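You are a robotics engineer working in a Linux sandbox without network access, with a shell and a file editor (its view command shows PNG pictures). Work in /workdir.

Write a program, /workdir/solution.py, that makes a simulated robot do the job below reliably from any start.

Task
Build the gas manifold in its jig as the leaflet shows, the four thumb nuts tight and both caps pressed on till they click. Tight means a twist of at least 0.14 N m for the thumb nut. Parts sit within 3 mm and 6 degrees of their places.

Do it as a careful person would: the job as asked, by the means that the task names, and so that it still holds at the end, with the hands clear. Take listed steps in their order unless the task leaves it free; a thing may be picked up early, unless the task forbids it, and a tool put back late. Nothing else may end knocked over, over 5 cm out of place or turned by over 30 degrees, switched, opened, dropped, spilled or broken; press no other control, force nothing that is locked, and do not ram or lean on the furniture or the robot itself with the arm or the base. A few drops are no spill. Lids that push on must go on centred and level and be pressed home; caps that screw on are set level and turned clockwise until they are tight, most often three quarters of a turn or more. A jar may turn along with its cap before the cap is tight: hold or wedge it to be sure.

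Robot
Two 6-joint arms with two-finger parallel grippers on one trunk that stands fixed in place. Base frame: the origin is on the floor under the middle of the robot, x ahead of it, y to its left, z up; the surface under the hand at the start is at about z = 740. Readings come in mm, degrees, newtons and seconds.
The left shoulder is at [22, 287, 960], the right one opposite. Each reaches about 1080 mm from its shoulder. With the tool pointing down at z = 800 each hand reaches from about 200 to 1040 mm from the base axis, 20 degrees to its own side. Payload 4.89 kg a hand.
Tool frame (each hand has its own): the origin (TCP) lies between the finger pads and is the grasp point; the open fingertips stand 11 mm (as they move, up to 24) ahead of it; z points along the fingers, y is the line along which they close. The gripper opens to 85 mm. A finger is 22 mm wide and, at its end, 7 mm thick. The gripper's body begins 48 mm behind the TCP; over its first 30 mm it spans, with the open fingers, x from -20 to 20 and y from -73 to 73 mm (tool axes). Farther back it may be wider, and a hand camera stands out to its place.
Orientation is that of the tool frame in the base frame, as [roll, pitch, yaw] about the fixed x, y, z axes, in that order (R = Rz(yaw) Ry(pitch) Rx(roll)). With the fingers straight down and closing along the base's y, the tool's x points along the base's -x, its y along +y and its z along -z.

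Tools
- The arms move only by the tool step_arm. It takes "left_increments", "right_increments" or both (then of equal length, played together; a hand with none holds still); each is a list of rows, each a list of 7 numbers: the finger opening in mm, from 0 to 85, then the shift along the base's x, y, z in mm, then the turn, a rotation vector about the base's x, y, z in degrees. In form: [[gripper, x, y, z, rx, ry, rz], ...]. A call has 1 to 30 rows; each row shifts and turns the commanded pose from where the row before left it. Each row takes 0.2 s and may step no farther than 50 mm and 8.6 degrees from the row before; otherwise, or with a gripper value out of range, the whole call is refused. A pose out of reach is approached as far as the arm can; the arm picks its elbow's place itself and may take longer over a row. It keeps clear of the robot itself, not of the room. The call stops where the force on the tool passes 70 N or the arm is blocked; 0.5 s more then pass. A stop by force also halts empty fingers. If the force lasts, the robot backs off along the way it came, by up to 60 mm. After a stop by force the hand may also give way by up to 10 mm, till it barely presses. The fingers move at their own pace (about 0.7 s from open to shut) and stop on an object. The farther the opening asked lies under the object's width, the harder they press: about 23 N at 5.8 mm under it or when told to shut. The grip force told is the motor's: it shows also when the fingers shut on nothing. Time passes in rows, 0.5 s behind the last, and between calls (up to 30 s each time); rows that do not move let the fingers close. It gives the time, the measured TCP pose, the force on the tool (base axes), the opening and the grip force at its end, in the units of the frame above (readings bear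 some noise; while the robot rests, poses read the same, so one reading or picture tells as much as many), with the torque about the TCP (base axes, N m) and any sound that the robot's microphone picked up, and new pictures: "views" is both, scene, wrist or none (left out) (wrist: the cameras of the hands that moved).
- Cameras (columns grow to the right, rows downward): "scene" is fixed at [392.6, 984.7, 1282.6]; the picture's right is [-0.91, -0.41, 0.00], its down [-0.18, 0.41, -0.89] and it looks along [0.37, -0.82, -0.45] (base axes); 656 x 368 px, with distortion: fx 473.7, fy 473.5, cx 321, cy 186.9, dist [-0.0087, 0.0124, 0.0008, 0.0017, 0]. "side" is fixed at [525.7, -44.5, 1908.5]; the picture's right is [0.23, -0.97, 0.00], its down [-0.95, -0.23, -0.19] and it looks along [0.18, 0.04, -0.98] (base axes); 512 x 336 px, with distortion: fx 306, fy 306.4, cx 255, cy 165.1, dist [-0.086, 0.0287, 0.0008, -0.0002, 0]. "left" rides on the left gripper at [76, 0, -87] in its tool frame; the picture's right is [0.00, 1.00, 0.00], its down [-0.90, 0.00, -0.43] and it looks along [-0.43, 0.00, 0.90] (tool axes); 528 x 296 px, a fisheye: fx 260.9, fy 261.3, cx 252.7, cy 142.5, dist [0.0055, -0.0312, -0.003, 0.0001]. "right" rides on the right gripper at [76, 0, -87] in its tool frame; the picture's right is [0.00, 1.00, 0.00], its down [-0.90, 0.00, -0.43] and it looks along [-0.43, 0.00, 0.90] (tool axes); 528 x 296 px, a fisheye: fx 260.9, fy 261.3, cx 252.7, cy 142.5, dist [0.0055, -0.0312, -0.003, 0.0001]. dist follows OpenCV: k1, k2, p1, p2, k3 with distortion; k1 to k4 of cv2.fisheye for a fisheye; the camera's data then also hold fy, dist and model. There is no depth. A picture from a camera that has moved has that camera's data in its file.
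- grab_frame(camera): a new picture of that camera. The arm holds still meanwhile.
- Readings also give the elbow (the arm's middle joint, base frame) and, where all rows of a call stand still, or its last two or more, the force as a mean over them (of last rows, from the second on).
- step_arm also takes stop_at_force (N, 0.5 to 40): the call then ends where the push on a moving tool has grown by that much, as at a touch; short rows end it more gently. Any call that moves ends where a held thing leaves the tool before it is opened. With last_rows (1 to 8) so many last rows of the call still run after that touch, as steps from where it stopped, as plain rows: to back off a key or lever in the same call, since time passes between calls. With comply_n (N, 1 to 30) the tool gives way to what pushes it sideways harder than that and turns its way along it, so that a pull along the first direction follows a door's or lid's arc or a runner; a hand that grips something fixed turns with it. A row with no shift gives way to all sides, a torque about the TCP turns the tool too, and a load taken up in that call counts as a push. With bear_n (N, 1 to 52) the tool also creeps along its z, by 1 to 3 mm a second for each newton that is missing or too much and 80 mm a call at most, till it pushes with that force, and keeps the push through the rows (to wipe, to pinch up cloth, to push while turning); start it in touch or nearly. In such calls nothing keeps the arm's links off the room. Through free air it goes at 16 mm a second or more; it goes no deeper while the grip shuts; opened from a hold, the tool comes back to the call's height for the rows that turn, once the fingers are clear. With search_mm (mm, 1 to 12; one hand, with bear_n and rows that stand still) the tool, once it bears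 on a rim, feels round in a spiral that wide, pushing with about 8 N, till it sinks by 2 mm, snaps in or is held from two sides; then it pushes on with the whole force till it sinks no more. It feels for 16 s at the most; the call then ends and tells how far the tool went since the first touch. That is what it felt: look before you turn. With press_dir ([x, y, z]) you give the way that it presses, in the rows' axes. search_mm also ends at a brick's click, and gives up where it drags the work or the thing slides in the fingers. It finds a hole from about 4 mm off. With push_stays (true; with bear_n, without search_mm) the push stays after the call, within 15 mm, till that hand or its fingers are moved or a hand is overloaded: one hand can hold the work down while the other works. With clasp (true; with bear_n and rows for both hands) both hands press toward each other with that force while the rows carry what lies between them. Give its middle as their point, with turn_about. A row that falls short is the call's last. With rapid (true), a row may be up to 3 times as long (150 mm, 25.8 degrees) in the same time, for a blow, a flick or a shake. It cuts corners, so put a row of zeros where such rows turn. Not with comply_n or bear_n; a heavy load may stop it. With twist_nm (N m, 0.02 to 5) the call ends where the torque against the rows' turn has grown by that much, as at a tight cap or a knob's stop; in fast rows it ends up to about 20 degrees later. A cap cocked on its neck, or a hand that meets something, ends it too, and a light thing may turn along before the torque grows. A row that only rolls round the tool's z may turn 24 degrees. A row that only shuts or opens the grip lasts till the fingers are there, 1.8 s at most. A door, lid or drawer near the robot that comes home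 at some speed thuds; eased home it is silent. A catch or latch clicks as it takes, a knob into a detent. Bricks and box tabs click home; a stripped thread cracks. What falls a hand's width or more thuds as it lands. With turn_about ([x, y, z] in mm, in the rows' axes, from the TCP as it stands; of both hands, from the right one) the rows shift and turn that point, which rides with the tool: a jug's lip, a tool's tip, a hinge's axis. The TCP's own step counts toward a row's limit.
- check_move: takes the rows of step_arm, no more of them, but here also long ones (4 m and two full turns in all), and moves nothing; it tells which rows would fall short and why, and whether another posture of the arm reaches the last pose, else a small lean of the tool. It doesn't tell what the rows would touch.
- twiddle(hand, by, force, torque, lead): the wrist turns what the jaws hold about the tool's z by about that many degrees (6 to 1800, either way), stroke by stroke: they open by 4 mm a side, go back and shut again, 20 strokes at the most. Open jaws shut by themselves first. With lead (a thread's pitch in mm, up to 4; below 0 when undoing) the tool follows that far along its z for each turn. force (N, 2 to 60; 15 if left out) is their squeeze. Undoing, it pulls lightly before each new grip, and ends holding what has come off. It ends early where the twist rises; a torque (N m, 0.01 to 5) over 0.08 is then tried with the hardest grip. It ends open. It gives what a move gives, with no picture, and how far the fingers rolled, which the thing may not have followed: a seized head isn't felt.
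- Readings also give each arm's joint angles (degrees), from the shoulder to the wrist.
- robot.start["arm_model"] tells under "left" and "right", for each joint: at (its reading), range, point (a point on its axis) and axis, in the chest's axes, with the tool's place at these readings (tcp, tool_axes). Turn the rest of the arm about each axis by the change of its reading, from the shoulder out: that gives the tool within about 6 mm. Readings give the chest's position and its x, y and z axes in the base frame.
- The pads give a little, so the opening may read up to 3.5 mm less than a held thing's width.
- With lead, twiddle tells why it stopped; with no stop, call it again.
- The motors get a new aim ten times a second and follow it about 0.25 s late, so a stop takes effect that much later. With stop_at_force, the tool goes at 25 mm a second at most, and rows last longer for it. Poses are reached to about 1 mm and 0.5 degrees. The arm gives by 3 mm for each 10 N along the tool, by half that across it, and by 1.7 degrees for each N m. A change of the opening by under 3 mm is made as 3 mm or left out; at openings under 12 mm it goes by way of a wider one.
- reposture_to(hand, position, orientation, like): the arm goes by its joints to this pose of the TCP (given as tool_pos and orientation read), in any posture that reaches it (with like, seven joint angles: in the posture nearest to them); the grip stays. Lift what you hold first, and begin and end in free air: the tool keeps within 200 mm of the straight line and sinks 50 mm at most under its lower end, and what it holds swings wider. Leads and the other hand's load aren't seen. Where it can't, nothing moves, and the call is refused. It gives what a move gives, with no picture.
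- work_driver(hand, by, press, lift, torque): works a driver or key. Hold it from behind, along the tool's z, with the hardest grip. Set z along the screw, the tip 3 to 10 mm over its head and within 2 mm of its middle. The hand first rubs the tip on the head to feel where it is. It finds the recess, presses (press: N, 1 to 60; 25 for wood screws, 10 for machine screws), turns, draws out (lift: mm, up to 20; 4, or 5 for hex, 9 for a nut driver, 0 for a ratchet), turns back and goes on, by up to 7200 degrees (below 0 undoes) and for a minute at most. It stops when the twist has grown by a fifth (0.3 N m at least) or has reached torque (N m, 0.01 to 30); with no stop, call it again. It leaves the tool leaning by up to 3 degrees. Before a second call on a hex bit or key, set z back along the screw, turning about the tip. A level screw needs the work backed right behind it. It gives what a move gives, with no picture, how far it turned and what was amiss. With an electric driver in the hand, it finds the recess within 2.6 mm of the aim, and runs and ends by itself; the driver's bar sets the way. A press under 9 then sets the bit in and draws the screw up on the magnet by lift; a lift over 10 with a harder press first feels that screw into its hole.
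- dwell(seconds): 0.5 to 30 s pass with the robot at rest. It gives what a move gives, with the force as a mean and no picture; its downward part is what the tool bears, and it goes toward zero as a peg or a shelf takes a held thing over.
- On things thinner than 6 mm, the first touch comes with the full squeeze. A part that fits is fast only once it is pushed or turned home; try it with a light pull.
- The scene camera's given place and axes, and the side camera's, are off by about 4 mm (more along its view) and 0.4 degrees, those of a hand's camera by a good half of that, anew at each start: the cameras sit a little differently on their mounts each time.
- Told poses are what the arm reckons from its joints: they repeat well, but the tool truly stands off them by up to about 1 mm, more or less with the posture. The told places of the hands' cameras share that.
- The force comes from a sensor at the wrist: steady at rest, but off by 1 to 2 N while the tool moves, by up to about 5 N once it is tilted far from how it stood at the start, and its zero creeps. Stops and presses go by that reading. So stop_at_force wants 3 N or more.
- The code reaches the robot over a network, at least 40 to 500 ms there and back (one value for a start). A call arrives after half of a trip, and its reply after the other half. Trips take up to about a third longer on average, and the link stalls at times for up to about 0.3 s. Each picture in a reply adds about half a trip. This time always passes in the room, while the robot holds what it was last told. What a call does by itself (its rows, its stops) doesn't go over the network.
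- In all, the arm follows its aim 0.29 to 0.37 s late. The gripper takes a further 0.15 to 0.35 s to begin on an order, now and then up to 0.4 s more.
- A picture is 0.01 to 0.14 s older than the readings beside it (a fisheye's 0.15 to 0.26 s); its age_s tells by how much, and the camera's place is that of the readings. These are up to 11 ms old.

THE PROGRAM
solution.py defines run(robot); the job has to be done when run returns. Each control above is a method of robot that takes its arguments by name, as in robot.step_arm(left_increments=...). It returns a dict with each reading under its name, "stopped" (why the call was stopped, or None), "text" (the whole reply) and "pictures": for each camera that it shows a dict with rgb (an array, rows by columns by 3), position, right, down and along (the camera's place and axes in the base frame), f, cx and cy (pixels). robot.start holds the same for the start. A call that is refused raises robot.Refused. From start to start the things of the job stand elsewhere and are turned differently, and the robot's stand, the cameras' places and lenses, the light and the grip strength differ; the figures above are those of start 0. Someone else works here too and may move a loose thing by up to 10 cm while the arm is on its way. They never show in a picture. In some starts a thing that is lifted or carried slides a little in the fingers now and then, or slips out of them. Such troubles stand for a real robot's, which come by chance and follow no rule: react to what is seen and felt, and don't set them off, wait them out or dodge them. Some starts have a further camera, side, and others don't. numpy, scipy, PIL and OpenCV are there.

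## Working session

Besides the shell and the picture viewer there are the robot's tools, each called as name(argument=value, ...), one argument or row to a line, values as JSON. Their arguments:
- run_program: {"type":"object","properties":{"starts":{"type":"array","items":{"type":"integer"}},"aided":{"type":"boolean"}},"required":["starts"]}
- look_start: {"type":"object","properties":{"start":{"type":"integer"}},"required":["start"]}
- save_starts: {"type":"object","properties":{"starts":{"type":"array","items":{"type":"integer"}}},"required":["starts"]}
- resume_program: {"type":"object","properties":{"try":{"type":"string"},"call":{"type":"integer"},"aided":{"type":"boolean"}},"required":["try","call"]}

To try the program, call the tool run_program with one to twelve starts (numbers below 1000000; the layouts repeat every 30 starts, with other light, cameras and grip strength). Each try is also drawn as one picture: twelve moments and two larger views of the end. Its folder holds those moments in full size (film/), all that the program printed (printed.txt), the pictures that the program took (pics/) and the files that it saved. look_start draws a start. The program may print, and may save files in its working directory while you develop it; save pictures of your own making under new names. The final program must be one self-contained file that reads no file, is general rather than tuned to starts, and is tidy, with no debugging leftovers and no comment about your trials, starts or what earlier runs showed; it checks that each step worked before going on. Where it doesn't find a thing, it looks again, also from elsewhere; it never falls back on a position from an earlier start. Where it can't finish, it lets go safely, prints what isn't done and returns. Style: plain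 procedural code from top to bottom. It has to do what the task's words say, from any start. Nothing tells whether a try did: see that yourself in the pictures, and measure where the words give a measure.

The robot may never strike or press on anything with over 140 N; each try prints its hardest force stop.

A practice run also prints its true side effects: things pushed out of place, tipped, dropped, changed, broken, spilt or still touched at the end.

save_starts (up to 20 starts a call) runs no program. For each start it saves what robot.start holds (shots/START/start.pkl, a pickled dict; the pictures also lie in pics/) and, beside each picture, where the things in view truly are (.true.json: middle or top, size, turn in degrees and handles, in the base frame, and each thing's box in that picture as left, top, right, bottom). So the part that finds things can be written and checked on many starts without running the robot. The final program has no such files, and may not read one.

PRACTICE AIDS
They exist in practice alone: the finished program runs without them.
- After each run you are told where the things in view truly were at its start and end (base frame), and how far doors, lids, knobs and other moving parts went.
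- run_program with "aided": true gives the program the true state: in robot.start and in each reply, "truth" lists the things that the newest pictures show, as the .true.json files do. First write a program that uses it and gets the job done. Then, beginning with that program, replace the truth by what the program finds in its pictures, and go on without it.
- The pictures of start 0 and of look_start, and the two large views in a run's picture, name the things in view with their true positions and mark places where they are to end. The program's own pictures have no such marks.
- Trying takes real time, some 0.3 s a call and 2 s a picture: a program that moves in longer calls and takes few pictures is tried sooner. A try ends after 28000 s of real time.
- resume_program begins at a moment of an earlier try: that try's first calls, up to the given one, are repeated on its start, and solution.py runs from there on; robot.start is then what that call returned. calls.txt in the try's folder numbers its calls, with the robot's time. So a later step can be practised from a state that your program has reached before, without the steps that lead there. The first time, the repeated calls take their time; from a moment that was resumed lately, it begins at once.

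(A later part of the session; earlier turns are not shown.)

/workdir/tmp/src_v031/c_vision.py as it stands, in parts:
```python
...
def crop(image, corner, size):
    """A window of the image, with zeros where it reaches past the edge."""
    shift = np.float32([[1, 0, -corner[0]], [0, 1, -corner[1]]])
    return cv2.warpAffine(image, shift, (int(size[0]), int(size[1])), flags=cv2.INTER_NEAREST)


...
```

View /workdir/tmp/endview.png

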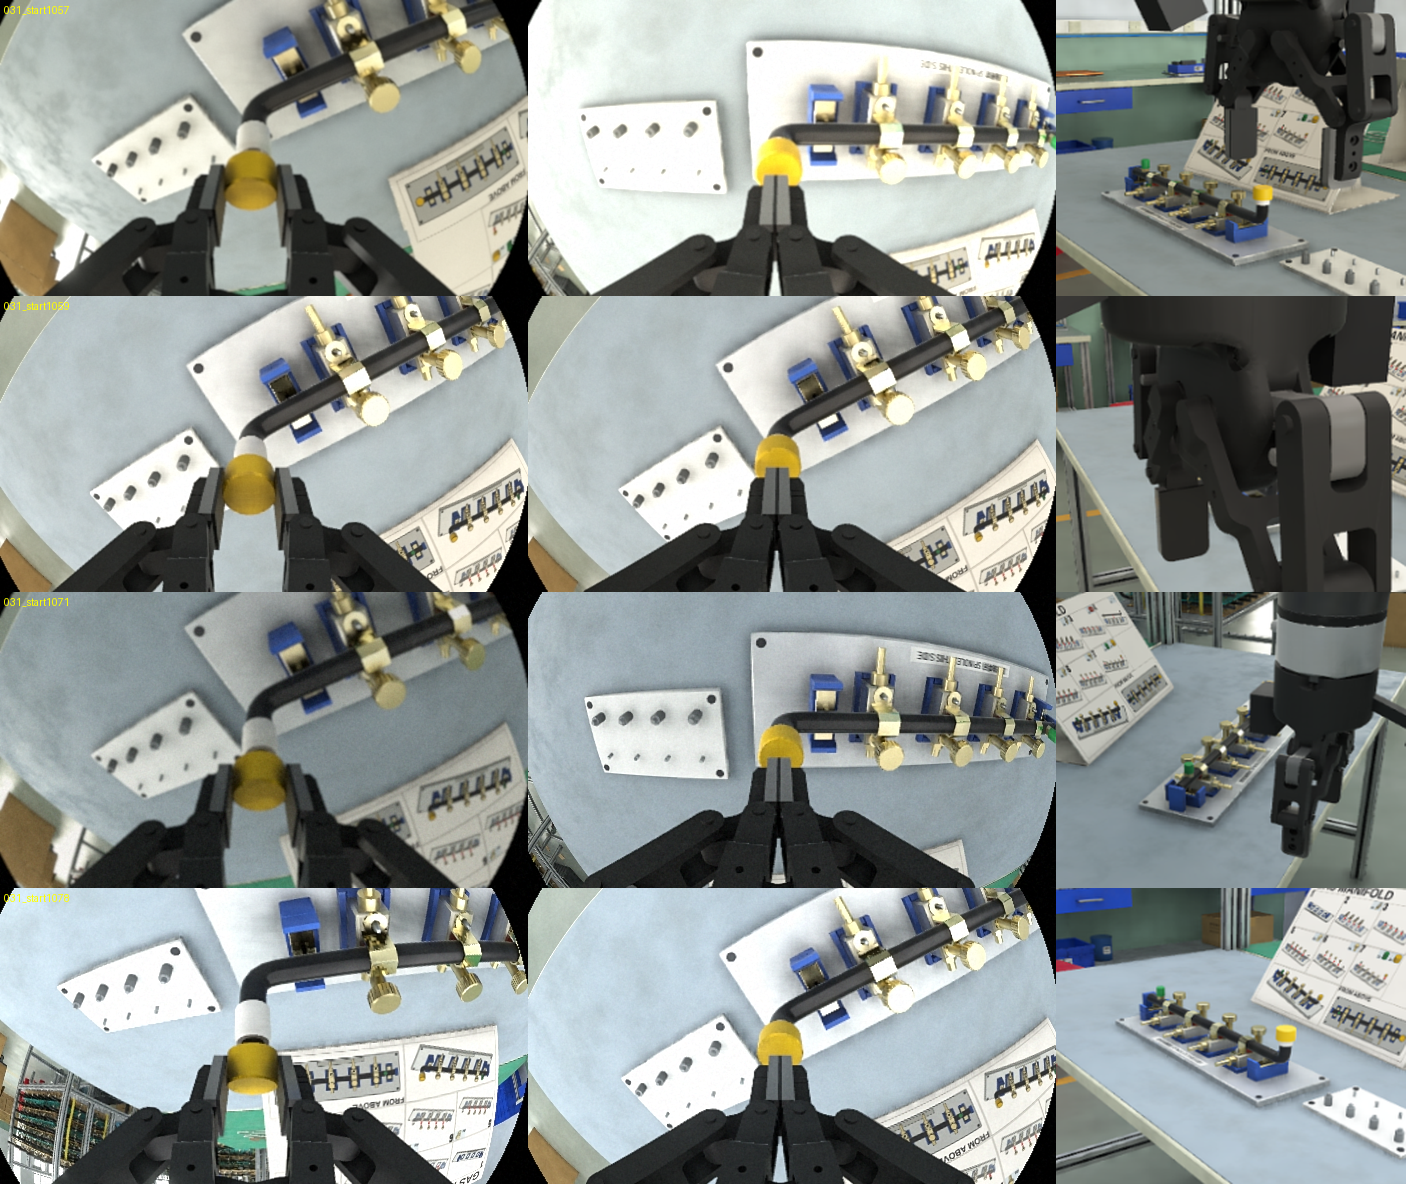

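run_program(
  starts=[2013,2015,2024,2029],
)

```text
start 2013: the program ran to its end; ended at 2254 s after 850 calls; force stops 0; side effects: none; picture: runs/032_start2013/film.png
truly, at the start (base frame, mm): manifold pipe middle [929.0, 211.0, 773.0], turned -87.0 degrees; stud valve middle [653.0, 126.0, 760.0], turned -158.0 degrees; spigot seal middle [814.0, -165.0, 764.0], turned -90.0 degrees; pipe saddle middle [740.0, -245.0, 752.0], turned 147.0 degrees; stud valve middle [715.0, 313.0, 760.0], turned -14.0 degrees; spigot seal middle [814.0, -205.0, 764.0], turned -90.0 degrees; pipe saddle middle [750.0, -351.0, 752.0], turned -64.0 degrees; stud valve middle [778.0, 447.0, 760.0], turned 177.0 degrees; spigot seal middle [814.0, -245.0, 764.0], turned -90.0 degrees; pipe saddle middle [671.0, -144.0, 752.0], turned 112.0 degrees; stud valve middle [675.0, 460.0, 760.0], turned 131.0 degrees; spigot seal middle [814.0, -285.0, 764.0], turned -90.0 degrees; pipe saddle middle [670.0, -337.0, 752.0], turned -63.0 degrees; thumb nut middle [1032.0, -227.0, 749.0], turned 10.0 degrees; thumb nut middle [675.0, -56.0, 749.0], turned 55.0 degrees; thumb nut middle [783.0, -435.0, 749.0], turned -129.0 degrees
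truly, at the end (base frame, mm): manifold pipe middle [805.0, 98.0, 807.0], turned -90.0 degrees; stud valve middle [797.0, 224.0, 772.0], turned -89.0 degrees; spigot seal middle [805.0, 225.0, 780.0], turned 4.0 degrees; pipe saddle middle [804.0, 0.0, 790.0], turned 91.0 degrees; stud valve middle [797.0, 149.0, 772.0], turned -89.0 degrees; pipe saddle middle [804.0, 150.0, 790.0], turned -89.0 degrees; stud valve middle [797.0, 75.0, 772.0], turned -89.0 degrees; pipe saddle middle [805.0, 224.0, 790.0], turned 91.0 degrees; stud valve middle [797.0, -1.0, 772.0], turned -89.0 degrees; spigot seal middle [805.0, 150.0, 780.0], turned -7.0 degrees; pipe saddle middle [804.0, 75.0, 790.0], turned -89.0 degrees; thumb nut middle [824.0, 0.0, 797.0], turned -121.0 degrees; thumb nut middle [824.0, 225.0, 797.0], turned 33.0 degrees; thumb nut middle [824.0, 150.0, 797.0], turned -154.0 degrees; thumb nut middle [824.0, 75.0, 797.0], turned -77.0 degrees; inlet dust cap middle [805.0, -85.0, 836.0], turned 139.0 degrees
valve at 112 mm: done
valve at 38 mm: done
valve at -38 mm: done
valve at -112 mm: done
seal at 112 mm: done
seal at 38 mm: done
seal at -38 mm: done
seal at -112 mm: done
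pipe at 0 mm: done
saddle at 112 mm: done
saddle at 38 mm: done
saddle at -38 mm: done
saddle at -112 mm: done
nut at 112 mm: done
nut at 38 mm: done
nut at -38 mm: done
nut at -112 mm: done
test point cap at 146 mm: done
inlet cap at -197 mm: done
The manifold is built.

start 2015: the program ran to its end; ended at 2317 s after 935 calls; force stops 0; side effects: none; picture: runs/032_start2015/film.png
truly, at the start (base frame, mm): manifold pipe middle [953.0, 151.0, 773.0], turned -88.0 degrees; stud valve middle [675.0, 326.0, 760.0], turned 123.0 degrees; pipe saddle middle [777.0, -302.0, 752.0], turned 148.0 degrees; stud valve middle [955.0, 419.0, 760.0], turned 55.0 degrees; pipe saddle middle [690.0, -19.0, 752.0], turned -93.0 degrees; stud valve middle [827.0, 416.0, 760.0], turned 111.0 degrees; spigot seal middle [814.0, -195.0, 764.0], turned -90.0 degrees; pipe saddle middle [939.0, -280.0, 752.0], turned -159.0 degrees; stud valve middle [760.0, 531.0, 760.0], turned -108.0 degrees; pipe saddle middle [673.0, 48.0, 752.0], turned 149.0 degrees; thumb nut middle [708.0, -294.0, 749.0], turned -173.0 degrees; thumb nut middle [905.0, 114.0, 749.0], turned -121.0 degrees; thumb nut middle [1019.0, -104.0, 749.0], turned -67.0 degrees; thumb nut middle [733.0, -115.0, 749.0], turned 124.0 degrees; inlet dust cap middle [693.0, 457.0, 749.0], turned 8.0 degrees; test point cap middle [952.0, 503.0, 748.0], turned -115.0 degrees
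truly, at the end (base frame, mm): manifold pipe middle [804.0, 149.0, 807.0], turned -90.0 degrees; stud valve middle [797.0, 200.0, 772.0], turned -89.0 degrees; spigot seal middle [805.0, 275.0, 780.0], turned -66.0 degrees; pipe saddle middle [805.0, 125.0, 790.0], turned 91.0 degrees; stud valve middle [797.0, 125.0, 772.0], turned -89.0 degrees; pipe saddle middle [804.0, 274.0, 790.0], turned -89.0 degrees; stud valve middle [797.0, 50.0, 772.0], turned -89.0 degrees; pipe saddle middle [805.0, 49.0, 790.0], turned -89.0 degrees; stud valve middle [797.0, 275.0, 772.0], turned -89.0 degrees; pipe saddle middle [805.0, 200.0, 790.0], turned 91.0 degrees; thumb nut middle [824.0, 275.0, 797.0], turned -155.0 degrees; thumb nut middle [824.0, 125.0, 797.0], turned -107.0 degrees; thumb nut middle [824.0, 50.0, 797.0], turned 57.0 degrees; thumb nut middle [824.0, 200.0, 797.0], turned -179.0 degrees; inlet dust cap middle [804.0, -35.0, 836.0], turned -36.0 degrees; test point cap middle [805.0, 307.0, 813.0], turned -161.0 degrees
valve at 112 mm: done
valve at 38 mm: done
valve at -38 mm: done
valve at -112 mm: done
seal at 112 mm: done
seal at 38 mm: done
seal at -38 mm: done
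seal at -112 mm: done
pipe at 0 mm: done
saddle at 112 mm: done
saddle at 38 mm: done
saddle at -38 mm: done
saddle at -112 mm: done
nut at 112 mm: done
nut at 38 mm: done
nut at -38 mm: done
the fingers didn't get hold of the nut
nut at -112 mm: done
test point cap at 146 mm: done
inlet cap at -197 mm: done
The manifold is built.

start 2024: the program ran to its end; ended at 2289 s after 924 calls; force stops 0; side effects: none; picture: runs/032_start2024/film.png
truly, at the start (base frame, mm): manifold pipe middle [980.0, 99.0, 773.0], turned -90.0 degrees; stud valve middle [766.0, 362.0, 760.0], turned 98.0 degrees; pipe saddle middle [743.0, 116.0, 752.0], turned -107.0 degrees; stud valve middle [727.0, 238.0, 760.0], turned -88.0 degrees; pipe saddle middle [699.0, -253.0, 752.0], turned -33.0 degrees; stud valve middle [1024.0, 388.0, 760.0], turned 26.0 degrees; pipe saddle middle [764.0, 26.0, 752.0], turned -4.0 degrees; stud valve middle [789.0, 544.0, 760.0], turned 28.0 degrees; pipe saddle middle [708.0, -155.0, 752.0], turned -23.0 degrees; thumb nut middle [775.0, -173.0, 749.0], turned 9.0 degrees; thumb nut middle [705.0, 50.0, 749.0], turned 171.0 degrees; thumb nut middle [1034.0, -93.0, 749.0], turned 71.0 degrees; thumb nut middle [711.0, -20.0, 749.0], turned -163.0 degrees; inlet dust cap middle [956.0, 422.0, 749.0], turned 156.0 degrees; test point cap middle [1039.0, 255.0, 748.0], turned -8.0 degrees
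truly, at the end (base frame, mm): manifold pipe middle [855.0, 99.0, 807.0], turned -90.0 degrees; stud valve middle [847.0, 75.0, 772.0], turned -90.0 degrees; pipe saddle middle [854.0, 225.0, 790.0], turned -89.0 degrees; stud valve middle [847.0, 225.0, 772.0], turned -89.0 degrees; pipe saddle middle [855.0, 0.0, 790.0], turned -89.0 degrees; stud valve middle [847.0, 0.0, 772.0], turned -89.0 degrees; pipe saddle middle [855.0, 150.0, 790.0], turned 90.0 degrees; stud valve middle [847.0, 150.0, 772.0], turned -90.0 degrees; spigot seal middle [855.0, 149.0, 780.0], turned -97.0 degrees; pipe saddle middle [855.0, 74.0, 790.0], turned 90.0 degrees; thumb nut middle [874.0, 75.0, 797.0], turned 136.0 degrees; thumb nut middle [874.0, 225.0, 797.0], turned 112.0 degrees; thumb nut middle [874.0, 0.0, 797.0], turned 79.0 degrees; thumb nut middle [874.0, 150.0, 797.0], turned 137.0 degrees; inlet dust cap middle [855.0, -84.0, 836.0], turned 112.0 degrees; test point cap middle [854.0, 258.0, 813.0], turned 8.0 degrees
valve at 112 mm: done
the valve didn't go into its seat
valve at 38 mm: done
valve at -38 mm: done
valve at -112 mm: done
seal at 112 mm: done
seal at 38 mm: done
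seal at -38 mm: done
seal at -112 mm: done
pipe at 0 mm: done
saddle at 112 mm: done
saddle at 38 mm: done
saddle at -38 mm: done
saddle at -112 mm: done
nut at 112 mm: done
nut at 38 mm: done
nut at -38 mm: done
nut at -112 mm: done
test point cap at 146 mm: done
inlet cap at -197 mm: done
The manifold is built.

start 2029: the program ran to its end; ended at 1999 s after 836 calls; force stops 0; side effects: none; picture: runs/032_start2029/film.png
truly, at the start (base frame, mm): manifold pipe middle [967.0, 10.0, 773.0], turned 98.0 degrees; stud valve middle [688.0, 416.0, 760.0], turned 22.0 degrees; spigot seal middle [814.0, -165.0, 764.0], turned -90.0 degrees; pipe saddle middle [793.0, -388.0, 752.0], turned -23.0 degrees; stud valve middle [935.0, 319.0, 760.0], turned 76.0 degrees; spigot seal middle [814.0, -205.0, 764.0], turned -90.0 degrees; pipe saddle middle [761.0, -122.0, 752.0], turned 81.0 degrees; stud valve middle [671.0, 117.0, 760.0], turned -126.0 degrees; spigot seal middle [814.0, -245.0, 764.0], turned -90.0 degrees; pipe saddle middle [694.0, -339.0, 752.0], turned 1.0 degrees; stud valve middle [679.0, 246.0, 760.0], turned 147.0 degrees; spigot seal middle [814.0, -285.0, 764.0], turned -90.0 degrees; pipe saddle middle [976.0, -234.0, 752.0], turned -71.0 degrees; thumb nut middle [631.0, -189.0, 749.0], turned -170.0 degrees; thumb nut middle [679.0, 6.0, 749.0], turned 83.0 degrees; thumb nut middle [726.0, -262.0, 749.0], turned -153.0 degrees
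truly, at the end (base frame, mm): manifold pipe middle [805.0, 98.0, 807.0], turned -90.0 degrees; stud valve middle [797.0, 150.0, 772.0], turned -89.0 degrees; pipe saddle middle [805.0, 74.0, 790.0], turned -89.0 degrees; stud valve middle [797.0, 0.0, 772.0], turned -89.0 degrees; spigot seal middle [805.0, 150.0, 780.0], turned 170.0 degrees; pipe saddle middle [805.0, 224.0, 790.0], turned 91.0 degrees; stud valve middle [797.0, 225.0, 772.0], turned -89.0 degrees; pipe saddle middle [805.0, 0.0, 790.0], turned 92.0 degrees; stud valve middle [798.0, 75.0, 772.0], turned -89.0 degrees; pipe saddle middle [805.0, 149.0, 790.0], turned -89.0 degrees; thumb nut middle [824.0, 225.0, 797.0], turned 156.0 degrees; thumb nut middle [825.0, 75.0, 797.0], turned 56.0 degrees; thumb nut middle [824.0, 0.0, 797.0], turned 125.0 degrees; thumb nut middle [824.0, 150.0, 797.0], turned -11.0 degrees; inlet dust cap middle [805.0, -85.0, 836.0], turned -38.0 degrees; test point cap middle [804.0, 257.0, 813.0], turned 53.0 degrees
valve at 112 mm: done
valve at 38 mm: done
valve at -38 mm: done
valve at -112 mm: done
seal at 112 mm: done
seal at 38 mm: done
seal at -38 mm: done
seal at -112 mm: done
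pipe at 0 mm: done
saddle at 112 mm: done
saddle at 38 mm: done
saddle at -38 mm: done
saddle at -112 mm: done
nut at 112 mm: done
nut at 38 mm: done
nut at -38 mm: done
nut at -112 mm: done
test point cap at 146 mm: done
inlet cap at -197 mm: done
The manifold is built.
```

```bash
cd /workdir; cat tmp/sheet.py; ls runs/032_start2013/pics/*.png | tail -12; ls runs/032_start2013/film; ls runs/032_start2024/pics/*.png | sed -n 22,45p; ls runs/032_start2015/pics/*.png | tail -30
```

```text
import sys, glob, os, numpy as np
from PIL import Image, ImageDraw
run, a, b = sys.argv[1], int(sys.argv[2]), int(sys.argv[3])
cols = int(sys.argv[4]) if len(sys.argv) > 4 else 5
pics = [p for p in sorted(glob.glob(f"/workdir/runs/{run}/pics/*.png"), key=lambda p: int(os.path.basename(p).split("_")[0])) if a <= int(os.path.basename(p).split("_")[0]) <= b]
W, H = 300, 240
sheet = Image.new("RGB", (W*cols, H*((len(pics)+cols-1)//cols)))
for i, p in enumerate(pics):
    im = Image.open(p).convert("RGB").crop((110, 20, 410, 260))
    ImageDraw.Draw(im).text((4, 4), os.path.basename(p)[:-4], fill=(255, 0, 0))
    sheet.paste(im, (W*(i % cols), H*(i//cols)))
sheet.save("/workdir/tmp/sheet.png")
runs/032_start2013/pics/835_left.png
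runs/032_start2013/pics/848_left.png
runs/032_start2013/pics/860_left.png
runs/032_start2013/pics/867_left.png
runs/032_start2013/pics/869_left.png
runs/032_start2013/pics/871_left.png
runs/032_start2013/pics/873_left.png
runs/032_start2013/pics/875_left.png
runs/032_start2013/pics/877_left.png
runs/032_start2013/pics/879_left.png
runs/032_start2013/pics/893_left.png
runs/032_start2013/pics/907_right.png
00_0s.png
01_49s.png
02_127s.png
03_201s.png
04_312s.png
05_480s.png
06_733s.png
07_903s.png
08_1119s.png
09_1460s.png
10_1839s.png
11_2254s.png
runs/032_start2024/pics/048_left.png
runs/032_start2024/pics/050_left.png
runs/032_start2024/pics/053_left.png
runs/032_start2024/pics/055_left.png
runs/032_start2024/pics/058_left.png
runs/032_start2024/pics/061_left.png
runs/032_start2024/pics/063_left.png
runs/032_start2024/pics/077_left.png
runs/032_start2024/pics/090_left.png
runs/032_start2024/pics/092_left.png
runs/032_start2024/pics/105_left.png
runs/032_start2024/pics/107_left.png
runs/032_start2024/pics/122_left.png
runs/032_start2024/pics/132_left.png
runs/032_start2024/pics/152_left.png
runs/032_start2024/pics/154_left.png
runs/032_start2024/pics/162_left.png
runs/032_start2024/pics/164_left.png
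runs/032_start2024/pics/174_left.png
runs/032_start2024/pics/183_left.png
runs/032_start2024/pics/186_left.png
runs/032_start2024/pics/193_left.png
runs/032_start2024/pics/195_left.png
runs/032_start2024/pics/205_left.png
runs/032_start2015/pics/631_left.png
runs/032_start2015/pics/642_left.png
runs/032_start2015/pics/644_left.png
runs/032_start2015/pics/657_left.png
runs/032_start2015/pics/668_left.png
runs/032_start2015/pics/705_left.png
runs/032_start2015/pics/716_left.png
runs/032_start2015/pics/718_left.png
runs/032_start2015/pics/740_right.png
runs/032_start2015/pics/743_right.png
runs/032_start2015/pics/756_right.png
runs/032_start2015/pics/771_left.png
runs/032_start2015/pics/807_left.png
runs/032_start2015/pics/819_right.png
runs/032_start2015/pics/821_right.png
runs/032_start2015/pics/832_right.png
runs/032_start2015/pics/834_right.png
runs/032_start2015/pics/858_left.png
runs/032_start2015/pics/860_left.png
runs/032_start2015/pics/873_left.png
runs/032_start2015/pics/885_left.png
runs/032_start2015/pics/921_left.png
runs/032_start2015/pics/930_left.png
runs/032_start2015/pics/932_left.png
runs/032_start2015/pics/945_left.png
runs/032_start2015/pics/958_left.png
runs/032_start2015/pics/969_left.png
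runs/032_start2015/pics/971_left.png
runs/032_start2015/pics/980_left.png
runs/032_start2015/pics/993_left.png
```

View /workdir/runs/032_start2013/film.png

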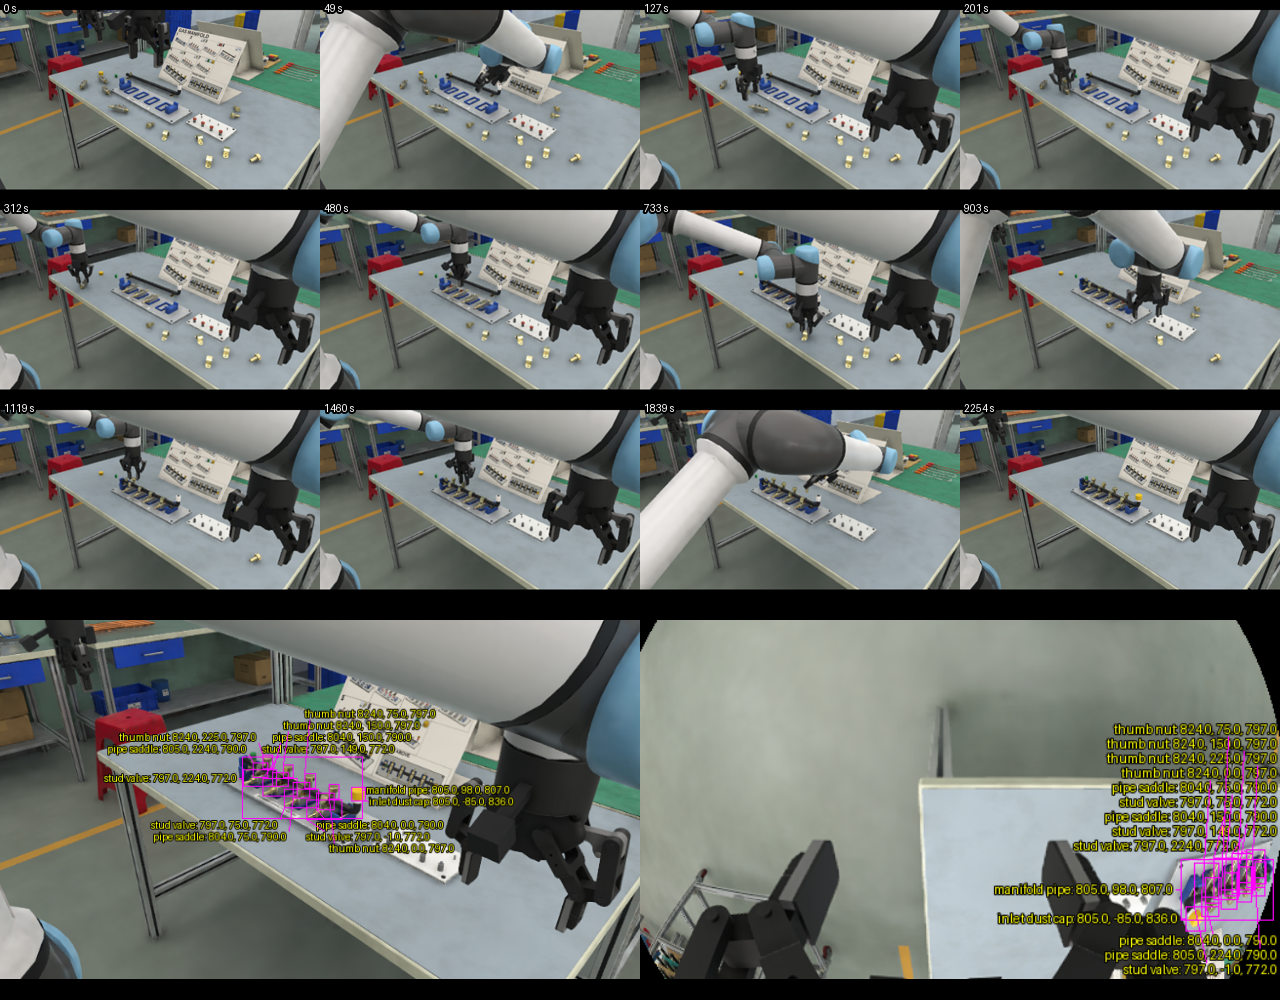

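```bash
cd /workdir; python tmp/sheet.py 032_start2013 820 907; cp tmp/sheet.png tmp/s1.png; python tmp/sheet.py 032_start2024 105 205; cp tmp/sheet.png tmp/s2.png; python tmp/sheet.py 032_start2015 807 885; cp tmp/sheet.png tmp/s3.png; python -c "
from PIL import Image
im=Image.open('runs/032_start2013/film/11_2254s.png'); w,h=im.size; im.crop((int(w*.3),int(h*.3),int(w*.65),int(h*.65))).resize((1100,620),Image.LANCZOS).save('tmp/s4.png')"
```

```text
(no output)
```

View /workdir/tmp/s1.png

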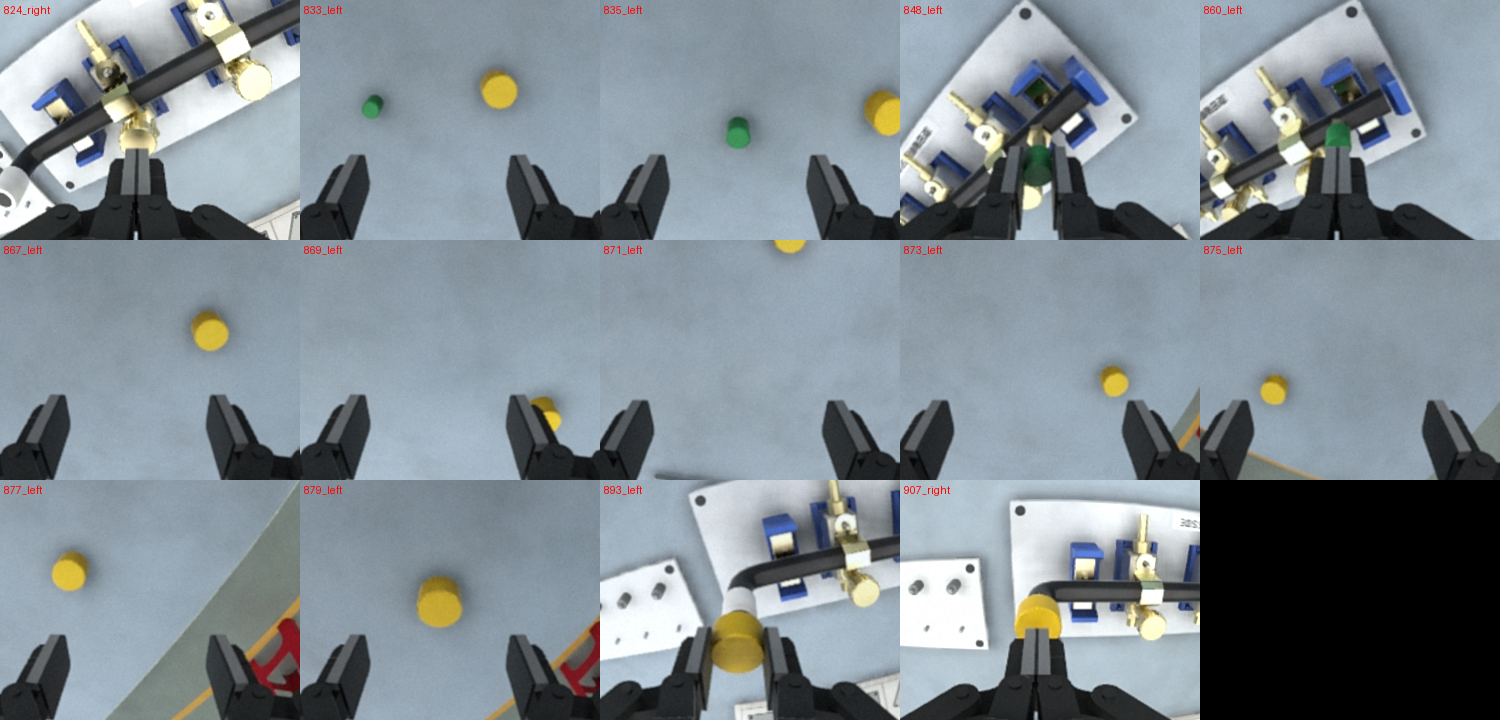

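View /workdir/tmp/s2.png

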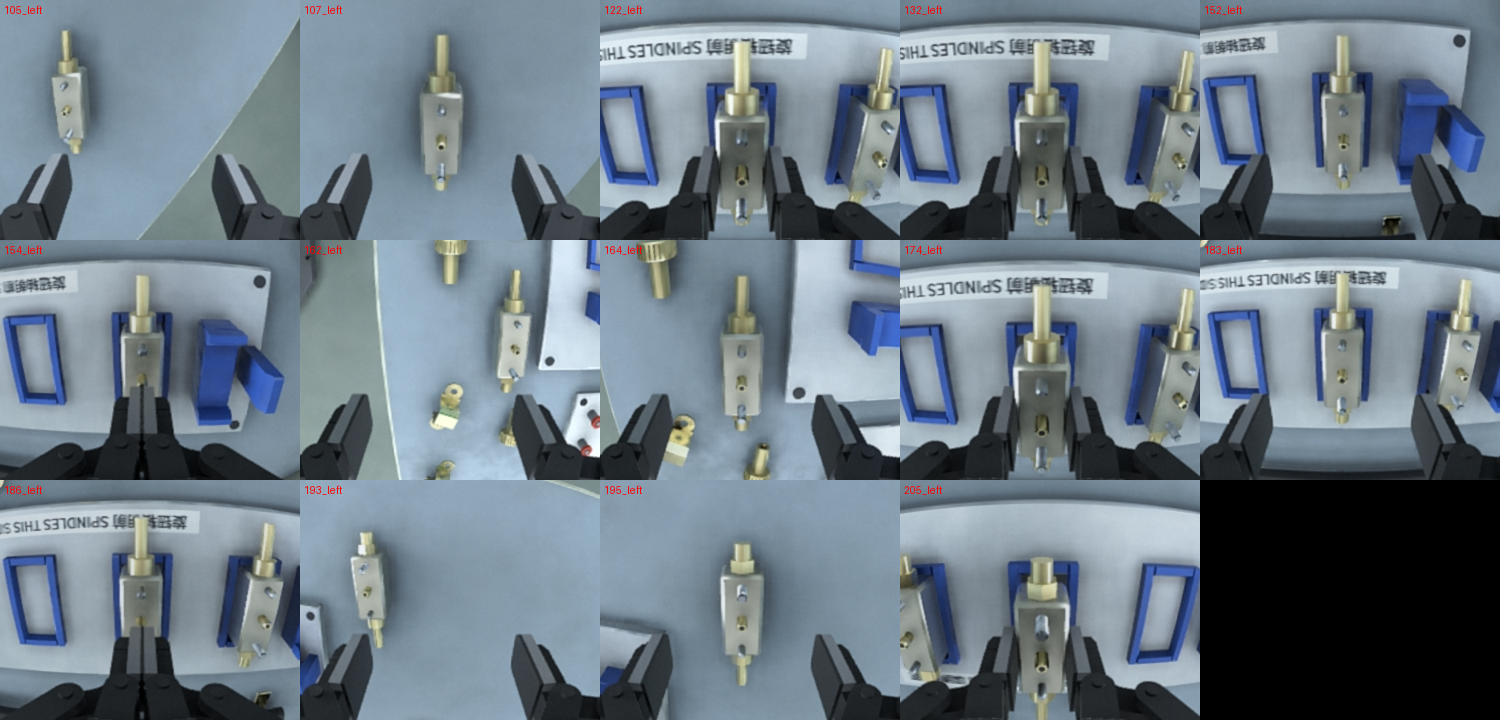

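View /workdir/tmp/s3.png

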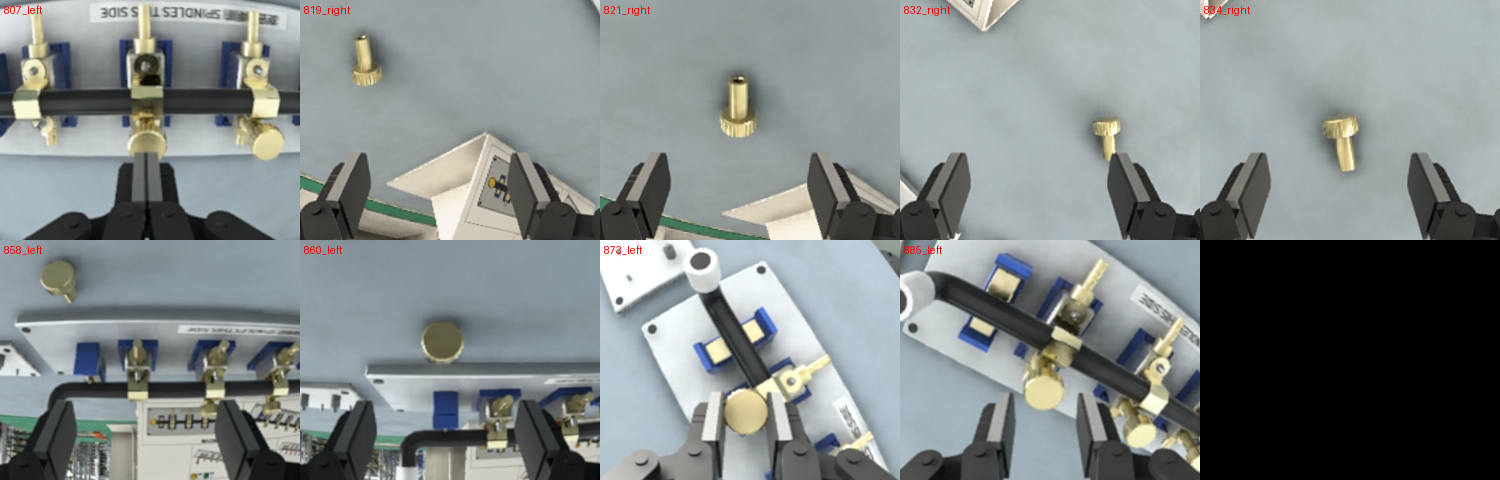

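View /workdir/tmp/s4.png

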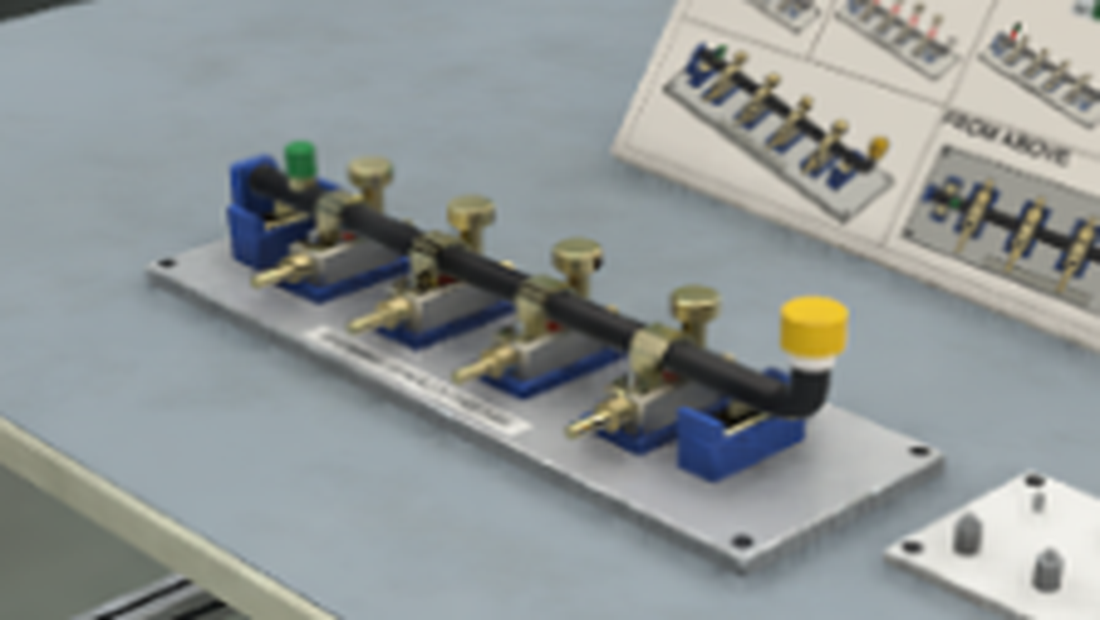

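run_program(
  starts=[3001,3010,3022,3026],
)

```text
start 3001: the program ran to its end; ended at 2184 s after 939 calls; force stops 0; side effects: none; picture: runs/033_start3001/film.png
truly, at the start (base frame, mm): manifold pipe middle [971.0, 183.0, 773.0], turned 103.0 degrees; stud valve middle [704.0, 246.0, 760.0], turned -64.0 degrees; spigot seal middle [864.0, -215.0, 764.0], turned -90.0 degrees; pipe saddle middle [1042.0, -227.0, 752.0], turned -67.0 degrees; stud valve middle [797.0, 325.0, 760.0], turned 164.0 degrees; spigot seal middle [864.0, -255.0, 764.0], turned -90.0 degrees; pipe saddle middle [705.0, -140.0, 752.0], turned 144.0 degrees; stud valve middle [761.0, 39.0, 760.0], turned -174.0 degrees; spigot seal middle [864.0, -295.0, 764.0], turned -90.0 degrees; pipe saddle middle [712.0, -216.0, 752.0], turned -106.0 degrees; stud valve middle [810.0, 433.0, 760.0], turned 100.0 degrees; spigot seal middle [864.0, -335.0, 764.0], turned -90.0 degrees; pipe saddle middle [833.0, -411.0, 752.0], turned 136.0 degrees; thumb nut middle [1028.0, -87.0, 749.0], turned -76.0 degrees; thumb nut middle [988.0, -310.0, 749.0], turned 73.0 degrees; thumb nut middle [809.0, -252.0, 749.0], turned -156.0 degrees
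truly, at the end (base frame, mm): manifold pipe middle [855.0, 49.0, 807.0], turned -90.0 degrees; stud valve middle [847.0, 175.0, 772.0], turned -89.0 degrees; spigot seal middle [855.0, 99.0, 780.0], turned -59.0 degrees; pipe saddle middle [855.0, -50.0, 790.0], turned -89.0 degrees; stud valve middle [847.0, 25.0, 772.0], turned -89.0 degrees; pipe saddle middle [855.0, 174.0, 790.0], turned 91.0 degrees; stud valve middle [847.0, 100.0, 772.0], turned -89.0 degrees; spigot seal middle [854.0, 24.0, 780.0], turned -74.0 degrees; pipe saddle middle [855.0, 100.0, 790.0], turned -89.0 degrees; stud valve middle [847.0, -50.0, 772.0], turned -89.0 degrees; pipe saddle middle [855.0, 25.0, 790.0], turned 91.0 degrees; thumb nut middle [874.0, 25.0, 797.0], turned 104.0 degrees; thumb nut middle [874.0, -50.0, 797.0], turned 100.0 degrees; thumb nut middle [874.0, 100.0, 797.0], turned -172.0 degrees; thumb nut middle [874.0, 175.0, 797.0], turned 142.0 degrees; inlet dust cap middle [855.0, -135.0, 836.0], turned 63.0 degrees
valve at 112 mm: done
valve at 38 mm: done
valve at -38 mm: done
valve at -112 mm: done
seal at 112 mm: done
seal at 38 mm: done
seal at -38 mm: done
seal at -112 mm: done
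pipe at 0 mm: done
saddle at 112 mm: done
saddle at 38 mm: done
saddle at -38 mm: done
saddle at -112 mm: done
nut at 112 mm: done
nut at 38 mm: done
the fingers didn't get hold of the nut
the right arm stopped in row 3 (right hand): the held thing left the tool; the commanded pose is now the measured one
nut at -38 mm: done
the fingers didn't get hold of the nut
the right arm stopped in row 3 (right hand): the held thing left the tool; the commanded pose is now the measured one
nut at -112 mm: done
test point cap at 146 mm: done
inlet cap at -197 mm: done
The manifold is built.

start 3010: the program ran to its end; ended at 2307 s after 947 calls; force stops 0; side effects: none; picture: runs/033_start3010/film.png
truly, at the start (base frame, mm): manifold pipe middle [1002.0, 125.0, 773.0], turned -86.0 degrees; stud valve middle [753.0, 356.0, 760.0], turned 47.0 degrees; spigot seal middle [864.0, -165.0, 764.0], turned -90.0 degrees; pipe saddle middle [714.0, -42.0, 752.0], turned 46.0 degrees; stud valve middle [755.0, 491.0, 760.0], turned -145.0 degrees; spigot seal middle [864.0, -205.0, 764.0], turned -90.0 degrees; pipe saddle middle [758.0, -220.0, 752.0], turned 108.0 degrees; stud valve middle [739.0, 94.0, 760.0], turned 166.0 degrees; spigot seal middle [864.0, -245.0, 764.0], turned -90.0 degrees; pipe saddle middle [858.0, -397.0, 752.0], turned 81.0 degrees; stud valve middle [953.0, 542.0, 760.0], turned -62.0 degrees; spigot seal middle [864.0, -285.0, 764.0], turned -90.0 degrees; pipe saddle middle [698.0, -343.0, 752.0], turned -168.0 degrees; thumb nut middle [755.0, -124.0, 749.0], turned 126.0 degrees; thumb nut middle [1024.0, -210.0, 749.0], turned -6.0 degrees; thumb nut middle [1059.0, -132.0, 749.0], turned 179.0 degrees
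truly, at the end (base frame, mm): manifold pipe middle [855.0, 98.0, 807.0], turned -90.0 degrees; stud valve middle [847.0, 0.0, 772.0], turned -89.0 degrees; pipe saddle middle [855.0, 224.0, 790.0], turned 91.0 degrees; stud valve middle [848.0, 225.0, 772.0], turned -89.0 degrees; spigot seal middle [855.0, 0.0, 780.0], turned -75.0 degrees; pipe saddle middle [855.0, 150.0, 790.0], turned 91.0 degrees; stud valve middle [848.0, 75.0, 772.0], turned -90.0 degrees; pipe saddle middle [855.0, 75.0, 790.0], turned 90.0 degrees; stud valve middle [847.0, 150.0, 772.0], turned -89.0 degrees; pipe saddle middle [855.0, 0.0, 790.0], turned 92.0 degrees; thumb nut middle [875.0, 75.0, 797.0], turned 149.0 degrees; thumb nut middle [874.0, 150.0, 797.0], turned -142.0 degrees; thumb nut middle [874.0, 0.0, 797.0], turned 160.0 degrees; thumb nut middle [875.0, 225.0, 797.0], turned 163.0 degrees; inlet dust cap middle [856.0, -85.0, 836.0], turned 124.0 degrees; test point cap middle [854.0, 257.0, 813.0], turned 1.0 degrees
valve at 112 mm: done
valve at 38 mm: done
valve at -38 mm: done
the valve slipped out of the fingers
valve at -112 mm: done
seal at 112 mm: done
seal at 38 mm: done
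seal at -38 mm: done
seal at -112 mm: done
pipe at 0 mm: done
saddle at 112 mm: done
saddle at 38 mm: done
saddle at -38 mm: done
the saddle slipped out of the fingers
saddle at -112 mm: done
nut at 112 mm: done
nut at 38 mm: done
nut at -38 mm: done
nut at -112 mm: done
test point cap at 146 mm: done
inlet cap at -197 mm: done
The manifold is built.

start 3022: the program ran to its end; ended at 2333 s after 887 calls; force stops 0; side effects: none; picture: runs/033_start3022/film.png
truly, at the start (base frame, mm): manifold pipe middle [930.0, 49.0, 773.0], turned -90.0 degrees; stud valve middle [990.0, 148.0, 760.0], turned -5.0 degrees; spigot seal middle [814.0, -215.0, 764.0], turned -90.0 degrees; pipe saddle middle [671.0, -117.0, 752.0], turned 145.0 degrees; stud valve middle [736.0, 383.0, 760.0], turned -61.0 degrees; spigot seal middle [814.0, -255.0, 764.0], turned -90.0 degrees; pipe saddle middle [701.0, 60.0, 752.0], turned -136.0 degrees; stud valve middle [843.0, 500.0, 760.0], turned -14.0 degrees; spigot seal middle [814.0, -295.0, 764.0], turned -90.0 degrees; pipe saddle middle [693.0, -444.0, 752.0], turned -43.0 degrees; stud valve middle [872.0, 319.0, 760.0], turned 138.0 degrees; spigot seal middle [814.0, -335.0, 764.0], turned -90.0 degrees; pipe saddle middle [804.0, -176.0, 752.0], turned -109.0 degrees; thumb nut middle [951.0, -198.0, 749.0], turned -94.0 degrees; thumb nut middle [688.0, -366.0, 749.0], turned -151.0 degrees; thumb nut middle [947.0, -303.0, 749.0], turned 19.0 degrees
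truly, at the end (base frame, mm): manifold pipe middle [805.0, 49.0, 807.0], turned -90.0 degrees; stud valve middle [797.0, -50.0, 772.0], turned -89.0 degrees; pipe saddle middle [805.0, 100.0, 790.0], turned 90.0 degrees; stud valve middle [797.0, 175.0, 772.0], turned -89.0 degrees; spigot seal middle [805.0, 99.0, 780.0], turned -76.0 degrees; pipe saddle middle [805.0, 175.0, 790.0], turned -89.0 degrees; stud valve middle [797.0, 100.0, 772.0], turned -90.0 degrees; pipe saddle middle [805.0, 25.0, 790.0], turned -89.0 degrees; stud valve middle [797.0, 25.0, 772.0], turned -89.0 degrees; pipe saddle middle [805.0, -51.0, 790.0], turned 92.0 degrees; thumb nut middle [824.0, -50.0, 797.0], turned 159.0 degrees; thumb nut middle [824.0, 175.0, 797.0], turned -4.0 degrees; thumb nut middle [824.0, 25.0, 797.0], turned 137.0 degrees; thumb nut middle [824.0, 100.0, 797.0], turned 104.0 degrees; inlet dust cap middle [805.0, -134.0, 836.0], turned -137.0 degrees; test point cap middle [805.0, 208.0, 813.0], turned -51.0 degrees
valve at 112 mm: done
valve at 38 mm: done
valve at -38 mm: done
valve at -112 mm: done
seal at 112 mm: done
seal at 38 mm: done
seal at -38 mm: done
seal at -112 mm: done
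pipe at 0 mm: done
saddle at 112 mm: done
saddle at 38 mm: done
saddle at -38 mm: done
saddle at -112 mm: done
the nut slipped out of the fingers
nut at 112 mm: done
nut at 38 mm: done
nut at -38 mm: done
nut at -112 mm: done
test point cap at 146 mm: done
inlet cap at -197 mm: done
The manifold is built.

start 3026: the program ran to its end; ended at 2193 s after 906 calls; force stops 0; side effects: none; picture: runs/033_start3026/film.png
truly, at the start (base frame, mm): manifold pipe middle [995.0, -35.0, 773.0], turned 87.0 degrees; stud valve middle [727.0, 415.0, 760.0], turned -7.0 degrees; pipe saddle middle [726.0, -54.0, 752.0], turned 119.0 degrees; stud valve middle [757.0, 137.0, 760.0], turned -41.0 degrees; pipe saddle middle [703.0, -238.0, 752.0], turned 21.0 degrees; stud valve middle [969.0, 491.0, 760.0], turned 64.0 degrees; pipe saddle middle [985.0, -284.0, 752.0], turned -154.0 degrees; stud valve middle [710.0, 239.0, 760.0], turned -82.0 degrees; pipe saddle middle [910.0, -438.0, 752.0], turned -176.0 degrees; thumb nut middle [744.0, 19.0, 749.0], turned -110.0 degrees; thumb nut middle [916.0, -317.0, 757.0], turned 33.0 degrees; thumb nut middle [762.0, -425.0, 749.0], turned -89.0 degrees; thumb nut middle [766.0, -276.0, 749.0], turned -170.0 degrees; inlet dust cap middle [913.0, 326.0, 749.0], turned 105.0 degrees; test point cap middle [1003.0, 232.0, 748.0], turned 96.0 degrees
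truly, at the end (base frame, mm): manifold pipe middle [855.0, 49.0, 807.0], turned -90.0 degrees; stud valve middle [848.0, 25.0, 772.0], turned -89.0 degrees; pipe saddle middle [854.0, 175.0, 790.0], turned 91.0 degrees; stud valve middle [847.0, 175.0, 772.0], turned -89.0 degrees; spigot seal middle [855.0, 100.0, 780.0], turned 31.0 degrees; pipe saddle middle [855.0, 100.0, 790.0], turned 90.0 degrees; stud valve middle [847.0, -50.0, 772.0], turned -89.0 degrees; pipe saddle middle [855.0, -49.0, 790.0], turned -89.0 degrees; stud valve middle [847.0, 100.0, 772.0], turned -89.0 degrees; pipe saddle middle [855.0, 25.0, 790.0], turned -88.0 degrees; thumb nut middle [874.0, 100.0, 797.0], turned 13.0 degrees; thumb nut middle [874.0, -50.0, 797.0], turned -32.0 degrees; thumb nut middle [874.0, 175.0, 797.0], turned -140.0 degrees; thumb nut middle [875.0, 25.0, 797.0], turned 169.0 degrees; inlet dust cap middle [855.0, -135.0, 836.0], turned 91.0 degrees; test point cap middle [855.0, 207.0, 813.0], turned 109.0 degrees
valve at 112 mm: done
valve at 38 mm: done
valve at -38 mm: done
valve at -112 mm: done
seal at 112 mm: done
seal at 38 mm: done
seal at -38 mm: done
seal at -112 mm: done
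pipe at 0 mm: done
saddle at 112 mm: done
saddle at 38 mm: done
saddle at -38 mm: done
saddle at -112 mm: done
nut at 112 mm: done
nut at 38 mm: done
nut at -38 mm: done
nut at -112 mm: done
test point cap at 146 mm: done
inlet cap at -197 mm: done
The manifold is built.
```

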